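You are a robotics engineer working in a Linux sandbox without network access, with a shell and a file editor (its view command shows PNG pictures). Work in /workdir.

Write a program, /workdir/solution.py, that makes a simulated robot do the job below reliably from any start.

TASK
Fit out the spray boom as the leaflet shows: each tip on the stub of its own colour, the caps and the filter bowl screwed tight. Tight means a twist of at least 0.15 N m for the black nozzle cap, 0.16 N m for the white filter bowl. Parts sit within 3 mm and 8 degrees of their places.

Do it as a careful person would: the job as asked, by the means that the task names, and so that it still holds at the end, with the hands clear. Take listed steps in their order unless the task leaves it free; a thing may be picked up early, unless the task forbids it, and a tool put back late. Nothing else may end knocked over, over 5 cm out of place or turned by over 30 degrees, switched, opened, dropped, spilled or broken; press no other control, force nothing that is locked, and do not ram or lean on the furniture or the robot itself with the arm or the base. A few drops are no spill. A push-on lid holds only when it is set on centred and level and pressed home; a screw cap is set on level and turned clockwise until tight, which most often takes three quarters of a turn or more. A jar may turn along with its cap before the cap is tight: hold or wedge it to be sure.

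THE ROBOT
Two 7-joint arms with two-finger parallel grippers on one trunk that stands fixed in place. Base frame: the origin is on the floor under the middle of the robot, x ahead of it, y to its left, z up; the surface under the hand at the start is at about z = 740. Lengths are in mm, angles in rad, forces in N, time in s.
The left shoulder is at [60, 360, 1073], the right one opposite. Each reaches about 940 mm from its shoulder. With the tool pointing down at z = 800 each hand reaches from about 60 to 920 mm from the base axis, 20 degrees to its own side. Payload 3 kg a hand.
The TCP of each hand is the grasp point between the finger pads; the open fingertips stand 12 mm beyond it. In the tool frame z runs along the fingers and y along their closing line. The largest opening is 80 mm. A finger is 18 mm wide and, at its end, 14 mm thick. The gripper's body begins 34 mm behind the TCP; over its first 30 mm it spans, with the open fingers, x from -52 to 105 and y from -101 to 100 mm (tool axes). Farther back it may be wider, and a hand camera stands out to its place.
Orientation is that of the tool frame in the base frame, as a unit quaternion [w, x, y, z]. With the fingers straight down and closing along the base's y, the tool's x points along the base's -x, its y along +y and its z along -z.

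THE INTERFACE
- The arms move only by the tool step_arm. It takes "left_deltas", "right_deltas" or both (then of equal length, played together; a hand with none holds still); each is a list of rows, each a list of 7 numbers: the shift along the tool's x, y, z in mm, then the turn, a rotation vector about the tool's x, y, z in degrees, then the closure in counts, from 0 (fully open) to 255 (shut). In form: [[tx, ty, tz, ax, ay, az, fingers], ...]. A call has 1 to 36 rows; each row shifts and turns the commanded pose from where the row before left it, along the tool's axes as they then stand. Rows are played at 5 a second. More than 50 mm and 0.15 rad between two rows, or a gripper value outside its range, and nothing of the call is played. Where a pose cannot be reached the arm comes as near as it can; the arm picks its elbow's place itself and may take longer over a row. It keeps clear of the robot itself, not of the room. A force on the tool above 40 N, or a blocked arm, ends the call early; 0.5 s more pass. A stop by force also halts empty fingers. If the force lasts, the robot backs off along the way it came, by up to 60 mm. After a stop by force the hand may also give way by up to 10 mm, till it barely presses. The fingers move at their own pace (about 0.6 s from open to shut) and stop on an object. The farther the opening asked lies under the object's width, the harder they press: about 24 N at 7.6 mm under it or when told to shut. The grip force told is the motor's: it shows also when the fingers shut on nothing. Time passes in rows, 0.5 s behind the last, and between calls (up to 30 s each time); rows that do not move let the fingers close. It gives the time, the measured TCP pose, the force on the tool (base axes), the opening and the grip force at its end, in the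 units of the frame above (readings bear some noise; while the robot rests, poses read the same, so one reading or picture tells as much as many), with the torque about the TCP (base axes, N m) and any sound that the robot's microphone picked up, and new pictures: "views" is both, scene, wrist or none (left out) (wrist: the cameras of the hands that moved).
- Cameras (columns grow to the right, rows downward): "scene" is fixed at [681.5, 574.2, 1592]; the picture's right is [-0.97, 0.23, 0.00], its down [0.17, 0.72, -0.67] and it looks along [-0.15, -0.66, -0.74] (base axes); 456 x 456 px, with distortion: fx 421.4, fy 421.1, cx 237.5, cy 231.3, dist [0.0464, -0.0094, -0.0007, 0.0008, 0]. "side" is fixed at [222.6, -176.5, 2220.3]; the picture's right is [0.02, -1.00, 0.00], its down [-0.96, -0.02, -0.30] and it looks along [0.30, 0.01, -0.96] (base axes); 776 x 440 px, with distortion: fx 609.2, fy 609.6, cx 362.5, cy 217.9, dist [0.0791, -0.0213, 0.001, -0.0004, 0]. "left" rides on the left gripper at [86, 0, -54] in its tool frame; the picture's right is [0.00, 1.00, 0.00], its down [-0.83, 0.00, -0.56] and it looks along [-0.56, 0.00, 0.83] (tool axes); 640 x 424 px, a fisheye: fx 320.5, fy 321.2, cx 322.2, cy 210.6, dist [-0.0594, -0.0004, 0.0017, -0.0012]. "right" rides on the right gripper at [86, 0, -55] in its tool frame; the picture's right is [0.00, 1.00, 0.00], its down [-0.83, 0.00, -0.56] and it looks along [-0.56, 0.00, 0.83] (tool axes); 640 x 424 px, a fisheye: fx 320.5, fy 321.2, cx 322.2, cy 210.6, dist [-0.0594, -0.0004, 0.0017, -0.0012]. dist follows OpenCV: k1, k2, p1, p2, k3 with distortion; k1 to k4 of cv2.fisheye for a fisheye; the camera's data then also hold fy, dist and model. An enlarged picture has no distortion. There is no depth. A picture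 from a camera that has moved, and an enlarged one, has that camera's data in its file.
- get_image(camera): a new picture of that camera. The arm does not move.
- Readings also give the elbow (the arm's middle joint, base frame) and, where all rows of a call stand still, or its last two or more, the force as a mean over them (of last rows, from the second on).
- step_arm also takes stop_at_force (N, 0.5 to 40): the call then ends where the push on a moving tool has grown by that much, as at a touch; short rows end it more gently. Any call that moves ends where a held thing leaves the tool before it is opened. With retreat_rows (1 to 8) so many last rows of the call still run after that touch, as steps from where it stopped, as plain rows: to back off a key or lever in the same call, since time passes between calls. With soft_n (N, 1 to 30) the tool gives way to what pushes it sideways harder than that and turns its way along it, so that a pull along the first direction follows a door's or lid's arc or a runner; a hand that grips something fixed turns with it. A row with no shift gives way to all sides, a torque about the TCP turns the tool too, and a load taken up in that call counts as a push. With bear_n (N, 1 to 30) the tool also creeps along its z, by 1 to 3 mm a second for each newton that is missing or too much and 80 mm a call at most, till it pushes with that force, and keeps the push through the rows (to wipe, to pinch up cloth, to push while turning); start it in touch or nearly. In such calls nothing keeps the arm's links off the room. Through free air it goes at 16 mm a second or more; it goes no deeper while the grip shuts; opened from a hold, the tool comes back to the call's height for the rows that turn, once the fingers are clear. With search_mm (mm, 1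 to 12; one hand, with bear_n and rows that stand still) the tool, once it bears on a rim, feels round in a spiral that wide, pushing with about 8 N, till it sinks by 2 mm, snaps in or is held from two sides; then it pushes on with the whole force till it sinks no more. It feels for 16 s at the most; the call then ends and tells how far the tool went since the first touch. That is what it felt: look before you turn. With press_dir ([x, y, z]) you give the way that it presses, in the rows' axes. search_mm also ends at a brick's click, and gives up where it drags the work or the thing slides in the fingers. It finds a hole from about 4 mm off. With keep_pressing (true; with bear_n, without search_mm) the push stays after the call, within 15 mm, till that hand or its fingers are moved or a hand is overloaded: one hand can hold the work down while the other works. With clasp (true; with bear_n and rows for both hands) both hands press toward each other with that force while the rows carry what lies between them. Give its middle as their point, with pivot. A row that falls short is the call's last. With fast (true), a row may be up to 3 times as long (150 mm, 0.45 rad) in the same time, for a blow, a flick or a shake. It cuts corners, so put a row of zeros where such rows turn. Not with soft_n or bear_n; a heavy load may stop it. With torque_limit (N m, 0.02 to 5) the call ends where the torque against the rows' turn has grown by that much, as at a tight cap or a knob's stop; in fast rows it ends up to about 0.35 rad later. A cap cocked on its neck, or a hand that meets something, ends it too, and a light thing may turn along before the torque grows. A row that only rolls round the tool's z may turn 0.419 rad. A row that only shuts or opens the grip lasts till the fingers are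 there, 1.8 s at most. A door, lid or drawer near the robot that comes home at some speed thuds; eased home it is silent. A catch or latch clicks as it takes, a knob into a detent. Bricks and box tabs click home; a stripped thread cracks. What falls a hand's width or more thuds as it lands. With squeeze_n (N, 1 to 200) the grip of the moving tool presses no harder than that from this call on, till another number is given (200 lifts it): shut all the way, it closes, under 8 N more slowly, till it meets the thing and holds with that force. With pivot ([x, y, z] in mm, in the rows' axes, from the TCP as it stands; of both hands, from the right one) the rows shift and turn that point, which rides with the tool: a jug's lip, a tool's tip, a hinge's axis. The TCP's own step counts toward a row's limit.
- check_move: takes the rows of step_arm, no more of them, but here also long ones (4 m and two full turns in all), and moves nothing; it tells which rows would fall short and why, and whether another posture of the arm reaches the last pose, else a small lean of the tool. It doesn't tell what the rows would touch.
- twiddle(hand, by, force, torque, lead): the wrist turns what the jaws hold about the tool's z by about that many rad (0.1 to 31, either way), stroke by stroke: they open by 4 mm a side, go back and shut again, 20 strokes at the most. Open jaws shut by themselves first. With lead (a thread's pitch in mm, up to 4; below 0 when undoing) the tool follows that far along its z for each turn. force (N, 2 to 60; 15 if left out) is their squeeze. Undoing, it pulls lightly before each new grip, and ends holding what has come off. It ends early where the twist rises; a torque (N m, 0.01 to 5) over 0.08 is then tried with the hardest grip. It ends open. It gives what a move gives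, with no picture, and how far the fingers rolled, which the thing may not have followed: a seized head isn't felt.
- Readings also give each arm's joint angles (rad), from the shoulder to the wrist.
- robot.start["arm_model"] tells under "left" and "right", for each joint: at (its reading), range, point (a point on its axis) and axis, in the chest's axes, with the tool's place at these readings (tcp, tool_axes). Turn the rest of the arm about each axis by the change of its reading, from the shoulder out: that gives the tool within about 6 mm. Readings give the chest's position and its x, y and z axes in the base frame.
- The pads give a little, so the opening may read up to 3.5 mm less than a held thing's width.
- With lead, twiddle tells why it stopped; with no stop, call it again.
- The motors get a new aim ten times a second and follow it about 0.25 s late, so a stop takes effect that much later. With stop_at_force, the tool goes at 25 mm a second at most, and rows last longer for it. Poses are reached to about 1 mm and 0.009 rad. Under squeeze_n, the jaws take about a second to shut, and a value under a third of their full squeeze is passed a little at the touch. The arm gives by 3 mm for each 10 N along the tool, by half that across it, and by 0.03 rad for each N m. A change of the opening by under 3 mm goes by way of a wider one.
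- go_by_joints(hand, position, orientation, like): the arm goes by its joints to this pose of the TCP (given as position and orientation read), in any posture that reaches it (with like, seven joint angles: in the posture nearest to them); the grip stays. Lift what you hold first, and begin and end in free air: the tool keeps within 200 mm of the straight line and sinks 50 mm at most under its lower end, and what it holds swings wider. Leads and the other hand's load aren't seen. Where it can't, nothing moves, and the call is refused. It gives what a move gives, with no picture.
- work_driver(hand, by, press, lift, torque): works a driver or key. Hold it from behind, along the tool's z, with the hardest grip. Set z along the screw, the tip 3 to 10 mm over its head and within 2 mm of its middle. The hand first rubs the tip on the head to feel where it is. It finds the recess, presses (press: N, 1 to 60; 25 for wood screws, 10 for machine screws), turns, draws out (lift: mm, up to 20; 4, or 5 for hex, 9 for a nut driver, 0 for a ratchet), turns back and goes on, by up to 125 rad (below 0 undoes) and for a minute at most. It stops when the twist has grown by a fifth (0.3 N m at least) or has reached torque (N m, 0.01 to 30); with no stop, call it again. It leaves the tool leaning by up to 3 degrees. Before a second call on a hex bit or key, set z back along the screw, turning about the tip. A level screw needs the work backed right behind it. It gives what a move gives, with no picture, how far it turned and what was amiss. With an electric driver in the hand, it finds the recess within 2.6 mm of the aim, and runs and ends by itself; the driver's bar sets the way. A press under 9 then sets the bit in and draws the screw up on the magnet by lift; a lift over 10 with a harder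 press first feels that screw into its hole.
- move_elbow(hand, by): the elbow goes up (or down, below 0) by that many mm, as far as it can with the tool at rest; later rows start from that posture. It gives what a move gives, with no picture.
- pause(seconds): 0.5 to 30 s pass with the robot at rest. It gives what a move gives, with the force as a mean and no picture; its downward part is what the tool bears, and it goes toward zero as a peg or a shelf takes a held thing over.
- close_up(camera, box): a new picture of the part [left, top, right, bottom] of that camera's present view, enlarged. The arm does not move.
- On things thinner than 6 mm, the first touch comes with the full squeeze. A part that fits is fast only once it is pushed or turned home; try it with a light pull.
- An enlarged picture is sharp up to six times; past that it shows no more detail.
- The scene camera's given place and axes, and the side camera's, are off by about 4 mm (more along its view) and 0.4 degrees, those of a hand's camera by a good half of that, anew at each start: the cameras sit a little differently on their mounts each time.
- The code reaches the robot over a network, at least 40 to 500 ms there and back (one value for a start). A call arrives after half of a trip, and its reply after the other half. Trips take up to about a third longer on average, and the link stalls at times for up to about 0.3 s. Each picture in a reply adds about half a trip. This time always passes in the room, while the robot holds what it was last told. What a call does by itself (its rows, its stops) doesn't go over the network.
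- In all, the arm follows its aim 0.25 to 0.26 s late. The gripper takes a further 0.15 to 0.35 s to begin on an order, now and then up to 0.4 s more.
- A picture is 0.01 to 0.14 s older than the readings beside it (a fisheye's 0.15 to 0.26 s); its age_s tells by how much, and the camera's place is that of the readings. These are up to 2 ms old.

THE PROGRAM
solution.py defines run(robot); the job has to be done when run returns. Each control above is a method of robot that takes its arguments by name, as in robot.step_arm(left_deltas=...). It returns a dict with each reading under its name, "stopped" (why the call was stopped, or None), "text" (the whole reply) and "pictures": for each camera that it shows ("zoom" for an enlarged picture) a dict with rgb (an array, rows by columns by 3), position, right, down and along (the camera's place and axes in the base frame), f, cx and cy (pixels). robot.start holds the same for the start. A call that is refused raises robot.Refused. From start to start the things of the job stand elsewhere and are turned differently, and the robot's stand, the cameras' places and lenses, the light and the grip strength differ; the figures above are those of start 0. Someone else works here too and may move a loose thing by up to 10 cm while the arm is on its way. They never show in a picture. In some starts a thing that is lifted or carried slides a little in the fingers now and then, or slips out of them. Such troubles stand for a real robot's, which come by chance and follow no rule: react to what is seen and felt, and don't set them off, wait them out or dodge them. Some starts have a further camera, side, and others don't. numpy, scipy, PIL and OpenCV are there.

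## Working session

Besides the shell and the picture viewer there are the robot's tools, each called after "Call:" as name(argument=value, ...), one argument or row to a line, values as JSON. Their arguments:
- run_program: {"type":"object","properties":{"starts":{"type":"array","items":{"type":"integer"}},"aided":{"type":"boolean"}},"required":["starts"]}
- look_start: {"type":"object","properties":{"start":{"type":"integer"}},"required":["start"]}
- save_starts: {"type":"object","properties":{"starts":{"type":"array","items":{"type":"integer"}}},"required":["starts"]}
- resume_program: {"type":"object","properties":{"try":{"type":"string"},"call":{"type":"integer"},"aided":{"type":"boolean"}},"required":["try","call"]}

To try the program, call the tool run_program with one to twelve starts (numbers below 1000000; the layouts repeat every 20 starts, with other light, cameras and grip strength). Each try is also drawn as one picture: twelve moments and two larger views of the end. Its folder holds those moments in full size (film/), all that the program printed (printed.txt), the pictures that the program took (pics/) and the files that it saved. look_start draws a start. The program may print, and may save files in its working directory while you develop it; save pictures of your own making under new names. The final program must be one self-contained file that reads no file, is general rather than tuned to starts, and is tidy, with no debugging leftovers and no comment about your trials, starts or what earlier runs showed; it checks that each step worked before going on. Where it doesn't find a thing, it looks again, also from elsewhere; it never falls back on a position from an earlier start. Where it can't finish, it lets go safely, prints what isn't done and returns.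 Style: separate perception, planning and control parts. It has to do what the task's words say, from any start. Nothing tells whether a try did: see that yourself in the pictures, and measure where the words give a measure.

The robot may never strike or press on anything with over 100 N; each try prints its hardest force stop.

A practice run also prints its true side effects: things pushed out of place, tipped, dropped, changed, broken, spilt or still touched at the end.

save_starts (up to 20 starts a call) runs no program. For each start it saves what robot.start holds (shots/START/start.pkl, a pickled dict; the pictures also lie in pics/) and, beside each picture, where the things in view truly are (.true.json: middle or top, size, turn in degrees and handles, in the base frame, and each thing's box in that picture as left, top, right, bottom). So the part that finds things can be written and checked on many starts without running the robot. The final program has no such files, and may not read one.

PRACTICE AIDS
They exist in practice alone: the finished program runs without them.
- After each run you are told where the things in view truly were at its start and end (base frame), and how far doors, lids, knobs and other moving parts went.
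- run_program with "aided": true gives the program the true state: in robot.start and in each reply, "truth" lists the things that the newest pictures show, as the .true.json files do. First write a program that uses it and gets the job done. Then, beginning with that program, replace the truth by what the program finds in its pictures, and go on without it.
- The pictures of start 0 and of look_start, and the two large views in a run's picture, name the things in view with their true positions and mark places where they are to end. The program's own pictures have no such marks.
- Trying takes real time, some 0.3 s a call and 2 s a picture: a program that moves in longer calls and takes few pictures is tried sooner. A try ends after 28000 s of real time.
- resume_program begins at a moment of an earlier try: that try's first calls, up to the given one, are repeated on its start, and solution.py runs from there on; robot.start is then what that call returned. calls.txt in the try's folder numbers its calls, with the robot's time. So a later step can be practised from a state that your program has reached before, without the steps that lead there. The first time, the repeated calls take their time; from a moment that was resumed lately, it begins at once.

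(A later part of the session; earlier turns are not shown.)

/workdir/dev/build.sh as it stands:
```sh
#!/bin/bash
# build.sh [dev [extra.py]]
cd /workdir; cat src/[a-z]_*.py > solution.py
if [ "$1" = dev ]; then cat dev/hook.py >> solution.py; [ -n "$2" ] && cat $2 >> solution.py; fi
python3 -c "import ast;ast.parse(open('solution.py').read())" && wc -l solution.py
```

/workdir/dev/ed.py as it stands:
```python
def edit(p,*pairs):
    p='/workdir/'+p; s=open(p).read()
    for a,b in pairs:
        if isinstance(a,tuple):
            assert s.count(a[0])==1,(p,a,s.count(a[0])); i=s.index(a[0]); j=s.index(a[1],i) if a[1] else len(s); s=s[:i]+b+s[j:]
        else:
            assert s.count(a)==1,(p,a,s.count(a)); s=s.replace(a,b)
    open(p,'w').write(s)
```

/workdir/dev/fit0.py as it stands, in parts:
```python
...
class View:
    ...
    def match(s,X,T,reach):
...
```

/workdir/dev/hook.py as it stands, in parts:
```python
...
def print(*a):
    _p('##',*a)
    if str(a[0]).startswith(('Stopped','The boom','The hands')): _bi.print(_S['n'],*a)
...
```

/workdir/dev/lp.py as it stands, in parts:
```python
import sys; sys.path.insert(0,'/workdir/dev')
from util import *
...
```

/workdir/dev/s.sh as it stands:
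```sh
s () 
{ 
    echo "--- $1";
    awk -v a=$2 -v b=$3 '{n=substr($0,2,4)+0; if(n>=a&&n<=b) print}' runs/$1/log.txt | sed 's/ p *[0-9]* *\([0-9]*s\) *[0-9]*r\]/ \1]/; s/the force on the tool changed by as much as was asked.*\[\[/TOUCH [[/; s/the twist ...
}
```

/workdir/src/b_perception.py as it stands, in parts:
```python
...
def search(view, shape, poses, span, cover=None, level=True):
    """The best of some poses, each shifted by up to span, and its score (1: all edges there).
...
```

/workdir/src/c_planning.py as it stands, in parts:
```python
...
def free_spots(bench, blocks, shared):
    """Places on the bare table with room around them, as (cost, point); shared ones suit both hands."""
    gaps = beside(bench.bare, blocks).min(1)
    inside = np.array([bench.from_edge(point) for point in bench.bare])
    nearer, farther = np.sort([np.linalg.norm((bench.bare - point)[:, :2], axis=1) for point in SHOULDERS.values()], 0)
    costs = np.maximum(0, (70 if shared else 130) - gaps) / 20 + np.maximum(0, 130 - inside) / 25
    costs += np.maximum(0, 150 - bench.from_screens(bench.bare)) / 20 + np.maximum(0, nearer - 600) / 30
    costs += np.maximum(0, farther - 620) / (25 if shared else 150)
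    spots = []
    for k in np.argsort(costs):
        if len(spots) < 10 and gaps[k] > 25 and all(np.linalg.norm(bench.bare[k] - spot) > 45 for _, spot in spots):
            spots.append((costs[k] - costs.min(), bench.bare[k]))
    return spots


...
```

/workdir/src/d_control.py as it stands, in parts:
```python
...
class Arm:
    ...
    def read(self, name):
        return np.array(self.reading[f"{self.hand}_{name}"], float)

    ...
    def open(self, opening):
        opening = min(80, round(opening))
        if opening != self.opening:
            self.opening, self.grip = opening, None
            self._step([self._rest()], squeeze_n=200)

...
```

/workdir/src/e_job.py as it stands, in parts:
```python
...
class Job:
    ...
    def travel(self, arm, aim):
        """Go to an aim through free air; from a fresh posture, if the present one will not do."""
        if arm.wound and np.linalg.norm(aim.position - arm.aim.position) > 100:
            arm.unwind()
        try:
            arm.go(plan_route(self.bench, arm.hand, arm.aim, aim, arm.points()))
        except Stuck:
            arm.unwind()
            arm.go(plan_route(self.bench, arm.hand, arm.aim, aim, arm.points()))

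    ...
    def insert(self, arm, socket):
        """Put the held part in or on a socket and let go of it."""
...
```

```bash
cd /workdir; . dev/s.sh; s 033_start77 412 470 | cut -c1-230; awk '$1>=419 && $1<=462' runs/033_start77/moves.txt | cut -c1-260
```

```text
--- 033_start77
[ 414 750s]   fitted strainer red rise -32.9 score 1.00 ERR [ 0.06  0.55 -0.83] tilt 0
[ 414 750s] ## Fitted: strainer on the red socket
[ 418 754s] sight True right strainer [ 423.53 -124.41  746.45] lean 83 dir -167 score 0.59 ERR [-0.47  0.59  0.45] tilt 83 known 15
[ 419 754s]   plan right RELAY pick [ 415.2 -126.4  757.2] yaw 13 tilt -29 op 28 place [ 438.9 -122.6  762.8] yaw 20 tilt 54
[ 424 768s] ## Trouble: the fingers did not get hold of the strainer
[ 424 768s]   unwinding [ 415.7 -126.2  817.3] yaw 13 tilt -29 [ 1.33  0.4  -0.62  2.83  0.08 -0.45  0.49]
[ 429 780s] ## unwound right [ 480.  -149.9 1000.2] yaw 0 tilt -0 [ 0.45 -0.14  0.01  2.43  0.    0.85  0.46]
[ 433 784s] sight True right strainer [ 423.77 -124.6   746.45] lean 83 dir -167 score 0.59 ERR [-0.23  0.4   0.45] tilt 83 known 15
[ 434 784s]   plan right RELAY pick [ 415.4 -126.5  757.2] yaw 13 tilt -29 op 28 place [ 438.9 -122.6  762.8] yaw 20 tilt 54
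[ 438 796s] ## Trouble: the fingers did not get hold of the strainer
[ 438 796s]   unwinding [ 416.  -126.2  817.4] yaw 13 tilt -29 [ 1.41  0.42 -0.71  2.83  0.   -0.45  0.59]
[ 442 807s] ## unwound right [ 479.7 -150.3 1000.4] yaw 0 tilt -0 [ 0.43 -0.14  0.04  2.43  0.    0.85  0.46]
[ 446 815s] sight True right strainer [ 424.64 -124.18  746.45] lean 83 dir -166 score 0.55 ERR [0.64 0.82 0.45] tilt 83 known 15
[ 447 815s]   plan right RELAY pick [ 413.7 -126.9  757.2] yaw 194 tilt 44 op 28 place [ 425.2 -134.   765.5] yaw 60 tilt -39
[ 457 839s]   picked op 13.4 grip [ 8.81 -0.   25.48] pitch 38.8 elbow [ 270.9 -377.1 1320.2]
[ 459 849s]    stop step_arm stopped in row 36 (right hand): the arm was blocked; the commanded pose is now the measured one [[0.9, 0.8, -0.5], [0.6, 0.2, -0.5]]
[ 459 849s] ## Trouble: the right hand was stopped: stopped in row 36 (right hand): the arm was blocked; the commanded pose is now the measured one
[ 459 849s]   unwinding [ 426.1 -133.3  805.7] yaw 61 tilt -38 [-1.14  1.19  1.08  2.56 -2.32  0.4   0.78]
[ 460 850s]    stop step_arm stopped in row 2 (right hand): the arm was blocked; the commanded pose is now the measured one [[1.3, 0.7, -0.4], [-0.2, -0.5, -0.3]]
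[ 460 850s] ## Trouble: the right hand does not get up
[ 460 850s]   unwinding [ 424.9 -132.   809.9] yaw 60 tilt -38 [-1.14  1.18  1.09  2.57 -2.31  0.4   0.78]
[ 465 862s] ## unwound right [ 480.1 -150.3  999.3] yaw 0 tilt 0 [ 0.42 -0.14  0.04  2.43  0.01  0.85  0.45]
[ 469 874s]    stop step_arm stopped in row 10 (right hand): TOUCH [[-0.7, -0.1, 0.5], [0.5, 0.0, 1.2]]
[ 469 874s]   let go at [ 429.96 -126.45  740.17] lean 0.3 F [0.5 0.  1.2] op 13.4
420 step_arm right 1 [412.0, -128.0, 822.3] [1.239, 0.222, -0.581, 2.639, 0.372, 0.337, 0.065] [146.4, -243.5, 1365.0] 27.9 [-0.01, 0.01, -0.04] 
421 step_arm right 9 [414.8, -125.8, 818.5] [0.897, 0.347, -0.098, 2.808, 0.506, -0.496, 0.077] [180.7, -219.0, 1338.9] 27.9 [0.0, 0.0, 0.01] 
422 step_arm right 14 [415.7, -125.5, 771.0] [1.22, 0.592, -0.506, 2.768, 0.012, -0.579, 0.606] [177.4, -154.0, 1295.6] 27.9 [0.01, -0.05, -0.03] right hand out of reach, approached as far as the arm can: row 12 (row 12: joint 6 at its end (1 is at the shoulde
423 step_arm right 2 [415.7, -125.5, 771.1] [1.22, 0.59, -0.506, 2.77, 0.012, -0.579, 0.606] [177.4, -154.0, 1295.6] 27.9 [0.0, -0.03, 0.01] 
424 step_arm right 5 [417.0, -125.8, 817.5] [1.332, 0.398, -0.62, 2.831, 0.079, -0.447, 0.49] [151.2, -192.2, 1338.6] 27.9 [0.01, -0.02, -0.02] 
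425 step_arm right 10 [415.7, -125.0, 944.1] [2.761, 0.394, -1.883, 2.827, 0.925, 0.073, -0.213] [1.6, -252.5, 1371.3] 27.9 [-0.02, 0.02, -0.03] 
426 move_elbow right 0 [415.9, -125.1, 944.0] [2.82, 0.36, -1.972, 2.852, 0.744, 0.038, -0.075] [8.1, -263.8, 1378.4] 27.9 [0.0, 0.0, 0.04] right hand out of reach, approached as far as the arm can: row 1
427 step_arm right 3 [483.9, -147.7, 999.0] [2.627, 0.457, -2.002, 2.684, 0.827, 0.271, -0.311] [1.3, -241.5, 1373.8] 27.9 [0.01, -0.02, 0.01] 
428 step_arm right 2 [483.7, -147.5, 998.8] [2.627, 0.456, -2.0, 2.684, 0.827, 0.269, -0.309] [1.3, -241.5, 1373.8] 27.9 [-0.03, 0.0, 0.02] 
429 go_by_joints right 0 [480.0, -149.9, 1000.2] [0.454, -0.14, 0.01, 2.428, 0.0, 0.852, 0.464] [92.7, -341.1, 1396.2] 27.9 [0.02, -0.01, -0.03] 
431 step_arm right 10 [409.8, -125.9, 822.1] [0.511, 0.178, 0.072, 2.653, -0.037, 0.316, 0.384] [176.6, -287.3, 1369.5] 27.9 [0.02, -0.01, 0.05] 
435 step_arm right 9 [414.2, -126.3, 817.4] [1.646, 0.572, -1.042, 2.81, -0.489, -0.492, 1.059] [116.8, -150.2, 1315.7] 27.9 [0.02, 0.0, -0.03] 
436 step_arm right 14 [416.6, -126.7, 769.3] [1.288, 0.62, -0.583, 2.765, -0.056, -0.578, 0.7] [169.4, -141.5, 1291.2] 27.9 [0.03, -0.02, -0.01] right hand out of reach, approached as far as the arm can: row 12 (row 12: joint 6 at its end (1 is at the shoulder
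437 step_arm right 2 [416.6, -126.6, 769.3] [1.288, 0.62, -0.583, 2.765, -0.056, -0.578, 0.702] [169.4, -141.5, 1291.2] 27.9 [-0.02, -0.01, 0.0] 
438 step_arm right 5 [417.6, -125.7, 817.8] [1.408, 0.422, -0.709, 2.831, 0.0, -0.447, 0.588] [142.4, -184.7, 1334.4] 27.9 [0.0, 0.01, -0.03] 
439 step_arm right 10 [416.2, -124.8, 945.2] [2.848, 0.351, -2.021, 2.868, 0.616, 0.021, 0.035] [8.6, -267.9, 1381.0] 27.9 [0.06, 0.0, 0.01] 
440 move_elbow right 0 [416.1, -124.8, 944.7] [2.845, 0.351, -2.018, 2.868, 0.614, 0.019, 0.037] [8.6, -267.9, 1381.0] 27.9 [0.03, -0.02, 0.0] right hand out of reach, approached as far as the arm can: row 1
441 step_arm right 3 [481.2, -148.4, 999.9] [2.684, 0.438, -2.059, 2.702, 0.75, 0.248, -0.244] [4.9, -250.3, 1374.0] 27.9 [-0.01, 0.02, -0.04] 
442 go_by_joints right 0 [479.7, -150.3, 1000.4] [0.428, -0.141, 0.037, 2.429, 0.003, 0.85, 0.457] [92.1, -342.3, 1397.0] 27.9 [-0.01, 0.02, 0.03] 
444 step_arm right 31 [436.2, -121.1, 821.9] [0.374, 0.229, 0.173, 2.571, -0.105, 0.353, -2.717] [194.4, -294.4, 1359.8] 27.9 [0.0, 0.0, 0.03] 
448 step_arm right 11 [412.2, -126.7, 816.4] [-0.461, 0.358, 0.976, 2.681, -2.499, 0.656, -0.576] [228.0, -366.4, 1353.2] 27.9 [0.02, -0.01, 0.0] 
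449 step_arm right 13 [413.2, -126.7, 757.8] [-0.354, 0.604, 0.819, 2.634, -2.613, 0.84, -0.599] [294.9, -379.4, 1302.2] 27.9 [-0.01, 0.01, 0.0] 
450 step_arm right 2 [414.0, -126.1, 757.7] [-0.354, 0.607, 0.819, 2.634, -2.621, 0.846, -0.59] [293.1, -381.5, 1301.3] 27.9 [0.02, 0.02, -0.02] 
451 step_arm right 2 [414.0, -126.0, 757.7] [-0.354, 0.607, 0.819, 2.634, -2.621, 0.846, -0.59] [293.1, -381.5, 1301.3] 27.9 [0.01, -0.03, 0.01] 
452 step_arm right 2 [413.8, -126.1, 756.6] [-0.349, 0.609, 0.815, 2.63, -2.613, 0.841, -0.6] [294.3, -378.8, 1297.6] 27.9 [0.04, -0.01, -0.05] 
453 step_arm right 2 [413.9, -126.2, 756.6] [-0.349, 0.609, 0.815, 2.63, -2.613, 0.841, -0.6] [294.3, -378.8, 1297.6] 27.9 [0.02, 0.05, -0.01] 
454 step_arm right 2 [414.5, -126.8, 756.4] [-0.353, 0.611, 0.815, 2.632, -2.627, 0.848, -0.59] [294.9, -379.5, 1300.4] 27.9 [0.03, 0.0, -0.03] 
455 step_arm right 2 [414.0, -127.5, 756.5] [-0.354, 0.609, 0.815, 2.635, -2.628, 0.848, -0.588] [294.1, -383.3, 1299.7] 27.9 [-0.06, 0.04, 0.0] 
456 step_arm right 1 [414.0, -127.7, 757.0] [-0.363, 0.613, 0.822, 2.637, -2.625, 0.853, -0.597] [294.4, -385.5, 1300.3] 13.4 [0.0, 0.0, -0.02] 
457 step_arm right 5 [414.0, -127.9, 781.0] [-0.396, 0.515, 0.878, 2.66, -2.578, 0.784, -0.588] [270.9, -377.1, 1320.2] 13.4 [-0.01, 0.03, 0.01] 
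459 step_arm right 36 [426.1, -133.3, 805.7] [-1.14, 1.189, 1.079, 2.562, -2.321, 0.396, 0.777] [256.3, -608.3, 1152.4] 13.4 [0.01, -0.03, 0.0] the right forearm leant on something, up to 32 N | stopped in row 36 (right hand): the arm was blocked; the commande
460 step_arm right 11 [424.9, -132.0, 809.9] [-1.143, 1.182, 1.089, 2.571, -2.311, 0.4, 0.778] [257.3, -608.4, 1158.1] 13.4 [0.0, -0.01, 0.01] the right forearm leant on something, up to 22 N | stopped in row 2 (right hand): the arm was blocked; the commanded 
461 step_arm right 11 [425.2, -133.9, 956.0] [-1.454, 0.785, 1.571, 2.754, -1.538, 0.197, 0.412] [168.3, -571.4, 1295.6] 13.4 [0.01, 0.01, 0.01] 
462 move_elbow right 0 [424.7, -133.5, 955.8] [-1.546, 0.459, 1.737, 2.873, -0.812, -0.108, -0.117] [143.2, -486.4, 1361.9] 13.4 [-0.01, -0.01, 0.0] right hand out of reach, approached as far as the arm can: row 1
```

```bash
cd /workdir; . dev/s.sh; s 033_start79 510 560 | cut -c1-230; awk '$1>=545 && $1<=557' runs/033_start79/moves.txt | cut -c1-330; grep survey runs/033_start7[36]/log.txt | cut -c1-200
```

```text
--- 033_start79
[ 510 717s] sight True right blue tip [ 812.75 -315.35  748.65] lean 0 dir 0 score 0.87 ERR [-0.25 -0.35  0.65] tilt 0 known 10
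[ 511 717s]   plan right direct pick [ 812.8 -315.3  754.4] yaw 0 tilt 0 op 33 place [ 600.  -225.2  829.7] yaw 0 tilt 0
[ 519 733s] ## Trouble: the fingers did not get hold of the blue tip
[ 519 733s]   unwinding [ 812.9 -315.5  814.4] yaw 0 tilt 0 [ 0.18  0.98 -0.18  1.23  0.19  0.94 -0.03]
[ 522 740s] ## unwound right [ 480.3 -150.2 1000. ] yaw -0 tilt 0 [ 0.31 -0.14  0.15  2.43  0.03  0.85  0.45]
[ 526 744s] sight True right yellow tip [ 526.11 -257.21  748.65] lean 0 dir 0 score 0.88 ERR [ 0.11 -0.21  0.65] tilt 0 known 10
[ 527 744s]   plan right direct pick [ 526.1 -257.2  754.4] yaw 0 tilt 0 op 33 place [599.7  18.1 829.8] yaw 15 tilt 0
[ 532 754s]   picked op 18.4 grip [-0.27  0.   14.8 ] pitch -0.2 elbow [ 257.9 -319.3 1331.6]
[ 534 757s]   held score 0.68 shift [-0.04 -0.19 -0.13] turn 0.0 ERR [ 0.14 -0.43 -0.39] tilt 0
[ 537 762s]   let go at [599.96  17.73 815.76] lean 0.2 F [-0.7  0.1  2.6] op 18.4
[ 542 766s]   fitted yellow tip yellow rise -0.8 score 1.00 ERR [-0.26  0.06 -0.93] tilt 0
[ 542 766s] ## Fitted: yellow tip on the yellow socket
[ 546 771s] sight True right green tip [ 694.14 -263.54  760.65] lean 0 dir 0 score 0.86 ERR [ 0.14 -0.54  0.65] tilt 0 known 9
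[ 547 771s]   plan right direct pick [ 694.1 -263.5  766.4] yaw 15 tilt 0 op 33 place [599.8 104.9 829.7] yaw 15 tilt 0
[ 553 783s]   picked op 18.4 grip [ 0.13  0.   14.4 ] pitch 0.3 elbow [ 322.5 -336.2 1264. ]
[ 554 787s]    stop step_arm stopped in row 14 (right hand): the held thing left the tool; the commanded pose is now the measured one [[-0.2, 0.0, -0.7], [0.3, -0.3, -0.1]]
[ 554 787s] ## Trouble: the green tip has left the fingers
[ 554 787s]   unwinding [600.4 106.  875.6] yaw 15 tilt -1 [ 0.58  0.73  0.17  1.51 -0.15  0.9   0.54]
[ 557 792s] ## unwound right [ 480.4 -149.9 1000.4] yaw -0 tilt 0 [ 0.32 -0.14  0.15  2.42  0.03  0.86  0.45]
548 step_arm right 1 [684.3, -264.5, 833.3] [0.063, 0.581, 0.093, 1.902, -0.082, 0.658, -0.058] [300.5, -336.5, 1291.4] 33.4 [0.0, 0.0, 0.0] 
549 step_arm right 6 [694.5, -262.9, 814.3] [0.068, 0.642, 0.087, 1.852, -0.086, 0.646, -0.056] [312.8, -334.6, 1276.5] 33.4 [0.01, -0.02, 0.0] 
550 step_arm right 11 [694.2, -263.6, 766.3] [0.075, 0.744, 0.077, 1.824, -0.096, 0.572, -0.051] [332.1, -329.7, 1247.7] 33.4 [0.01, -0.01, 0.0] 
551 step_arm right 2 [694.2, -263.6, 766.4] [0.075, 0.744, 0.077, 1.824, -0.094, 0.572, -0.051] [332.1, -329.7, 1247.7] 33.4 [-0.02, 0.06, -0.02] 
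552 step_arm right 1 [694.2, -263.6, 766.4] [0.075, 0.744, 0.077, 1.824, -0.094, 0.572, -0.051] [332.1, -329.7, 1247.7] 18.4 [0.0, 0.0, -0.03] 
553 step_arm right 5 [694.5, -262.3, 791.4] [0.07, 0.693, 0.086, 1.833, -0.086, 0.621, -0.056] [322.5, -336.2, 1264.0] 18.4 [0.0, -0.01, 0.0] 
554 step_arm right 15 [600.4, 106.0, 875.6] [0.578, 0.735, 0.169, 1.51, -0.155, 0.904, 0.541] [277.6, -198.2, 1251.9] 0.1 [-0.02, -0.05, -0.02] heard: thud | stopped in row 14 (right hand): the held thing left the tool; the commanded pose is now the measured one
555 step_arm right 6 [601.2, 104.4, 942.5] [0.564, 0.642, 0.185, 1.484, -0.129, 1.023, 0.522] [268.4, -210.8, 1277.7] 0.1 [-0.02, -0.01, -0.02] 
556 step_arm right 8 [481.9, -149.9, 999.7] [0.333, -0.14, 0.127, 2.433, 0.024, 0.833, 0.187] [91.2, -337.7, 1398.7] 0.1 [-0.03, -0.01, -0.03] 
557 go_by_joints right 0 [480.4, -149.9, 1000.4] [0.316, -0.138, 0.147, 2.424, 0.026, 0.857, 0.447] [90.8, -340.9, 1397.9] 0.1 [0.01, 0.01, -0.02] 
runs/033_start73/log.txt:[ 128 p 42    168s   239r] survey wall -626.0 leaf (array([944.08, -37.67, 744.  ]), array([ 1.  , -0.08,  0.  ]), np.float64(211.97714666394273)) boards [[742.0, 301.0, 8.0, 
runs/033_start73/log.txt:[ 538 p111    829s   922r] survey wall -626.0 leaf (array([944.34, -37.67, 744.  ]), array([ 1.  , -0.08,  0.  ]), np.float64(211.97714666394273)) boards [[742.0, 302.0, 8.0, 
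runs/033_start76/log.txt:[ 125 p 42    177s   253r] survey wall -634.0 leaf (array([900.12, -99.4 , 744.  ]), array([ 1.  , -0.08,  0.  ]), 210.0) boards [[671.0, 215.0, 6.0, 59.0, 97.0, 0.0, 760.0, 7
runs/033_start76/log.txt:[ 720 p143   1277s  1336r] survey wall -634.0 leaf (array([ 899.5, -104.4,  744. ]), array([ 1.  , -0.08,  0.  ]), np.float64(210.02571905015543)) boards [[671.0, 214.0, 6.0, 
```

```bash
cd /workdir; python3 - <<'E'
import sys; sys.path.insert(0,'/workdir/dev')
from ed import edit
edit('src/e_job.py',
('''        if arm.wound and np.linalg.norm(aim.position - arm.aim.position) > 100:
''','''        if arm.wound and (np.linalg.norm(aim.position - arm.aim.position) > 100 or abs(aim.yaw - arm.aim.yaw) > 60):
'''))
edit('src/c_planning.py',
('''    costs += np.maximum(0, farther - 620) / (25 if shared else 150)
''','''    costs += np.maximum(0, farther - 620) / (25 if shared else 150) + np.maximum(0, 480 - nearer) / 25
'''))
E
grep -h "leant on" runs/*/moves.txt | wc -l; grep -l "leant on" runs/*/moves.txt; python3 - <<'E'
import re,glob,numpy as np
# how near does the right elbow come to the wall
out=[]
for f in sorted(glob.glob('/workdir/runs/0[23]*/moves.txt')):
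    lg=open(f.replace('moves','log')).read()
    m=re.search(r'survey wall (-?[\d.]+)',lg); c=re.search(r'calib rms.*\} \[(.*)\]',lg)
    if not m or not c: continue
    ys=[float(x.split(',')[1]) for x in re.findall(r'\[([^\]]*)\]',c[1])]
    wall=float(m[1])+ys[2]
    best=(1e9,)
    for l in open(f):
        k=re.match(r'(\d+) (\w+) right (\d+) \[([^\]]*)\] \[([^\]]*)\] \[([^\]]*)\]',l)
        if k:
            e=[float(x) for x in k[6].split(',')]
            if e[1]-wall<best[0]: best=(round(e[1]-wall),int(k[1]),e,k[4],k[5].split(',')[2])
    out.append((best,f.split('/')[3],round(wall)))
for o in sorted(out)[:14]: print(o)
E
```

```text
143
runs/028_start42/moves.txt
runs/033_start77/moves.txt
((77, 459, [256.3, -608.3, 1152.4], '426.1, -133.3, 805.7', ' 1.079'), '033_start77', -686)
((147, 321, [314.1, -539.5, 1181.3], '501.3, -129.0, 766.2', ' 1.063'), '032_start73', -686)
((174, 630, [135.5, -411.9, 1387.8], '482.1, -149.1, 999.0', ' -1.086'), '023_start15', -586)
((191, 1, [5.1, -394.7, 1392.7], '479.8, -333.2, 1149.1', ' -0.192'), '022_start15', -586)
((204, 835, [295.5, -531.0, 1225.5], '693.7, -483.0, 763.8', ' 0.616'), '030_start60', -736)
((214, 449, [122.0, -479.5, 1369.0], '480.3, -148.4, 999.3', ' 1.97'), '023_start13', -694)
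((221, 450, [-37.6, -461.1, 1368.2], '400.8, -380.7, 999.3', ' -0.552'), '029_start41', -682)
((221, 1079, [302.1, -465.0, 1256.0], '776.6, -557.3, 1011.1', ' 0.401'), '030_start63', -686)
((224, 443, [285.5, -511.7, 1254.1], '615.8, -616.2, 753.5', ' 0.208'), '026_start20', -736)
((231, 719, [253.8, -450.5, 1322.9], '483.8, -563.9, 760.2', ' -0.028'), '032_start74', -682)
((235, 739, [284.7, -450.6, 1294.7], '600.6, -223.8, 838.1', ' -2.26'), '031_start77', -686)
((243, 495, [312.8, -443.0, 1262.5], '775.5, -558.5, 1010.1', ' 0.129'), '031_start73', -686)
((244, 633, [312.6, -491.9, 1233.2], '632.5, -461.7, 756.6', ' 0.143'), '030_start65', -736)
((244, 1171, [255.9, -541.8, 1262.2], '575.9, -649.7, 754.1', ' 0.302'), '033_start86', -786)
```

```bash
cd /workdir; dev/build.sh; awk 'length>120{print FILENAME": "FNR}' solution.py; python3 - <<'E'
import ast,re,collections
src=open('/workdir/solution.py').read(); t=ast.parse(src)
names=collections.Counter(re.findall(r'[A-Za-z_]\w*',src))
defs=set()
for n in ast.walk(t):
    if isinstance(n,(ast.FunctionDef,ast.ClassDef)): defs.add(n.name)
    if isinstance(n,ast.Name) and isinstance(n.ctx,ast.Store): defs.add(n.id)
    if isinstance(n,ast.Attribute) and isinstance(n.ctx,ast.Store): defs.add(n.attr)
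    if isinstance(n,ast.alias): defs.add(n.asname or n.name)
print([d for d in defs if names[d]<2])
for f in ast.walk(t):
    if isinstance(f,ast.FunctionDef):
        loads={n.id for n in ast.walk(f) if isinstance(n,ast.Name) and isinstance(n.ctx,ast.Load)}
        st={n.id for n in ast.walk(f) if isinstance(n,ast.Name) and isinstance(n.ctx,ast.Store)}|{a.arg for a in f.args.args}
        u=[x for x in st-loads if x not in('_','self')]
        if u: print(f.name,u)
E
grep -n "open(\|pickle\|truth" solution.py | grep -v "arm.open\|def open"; cp solution.py clean_034.py
```

```text
2001 solution.py
['run']
```

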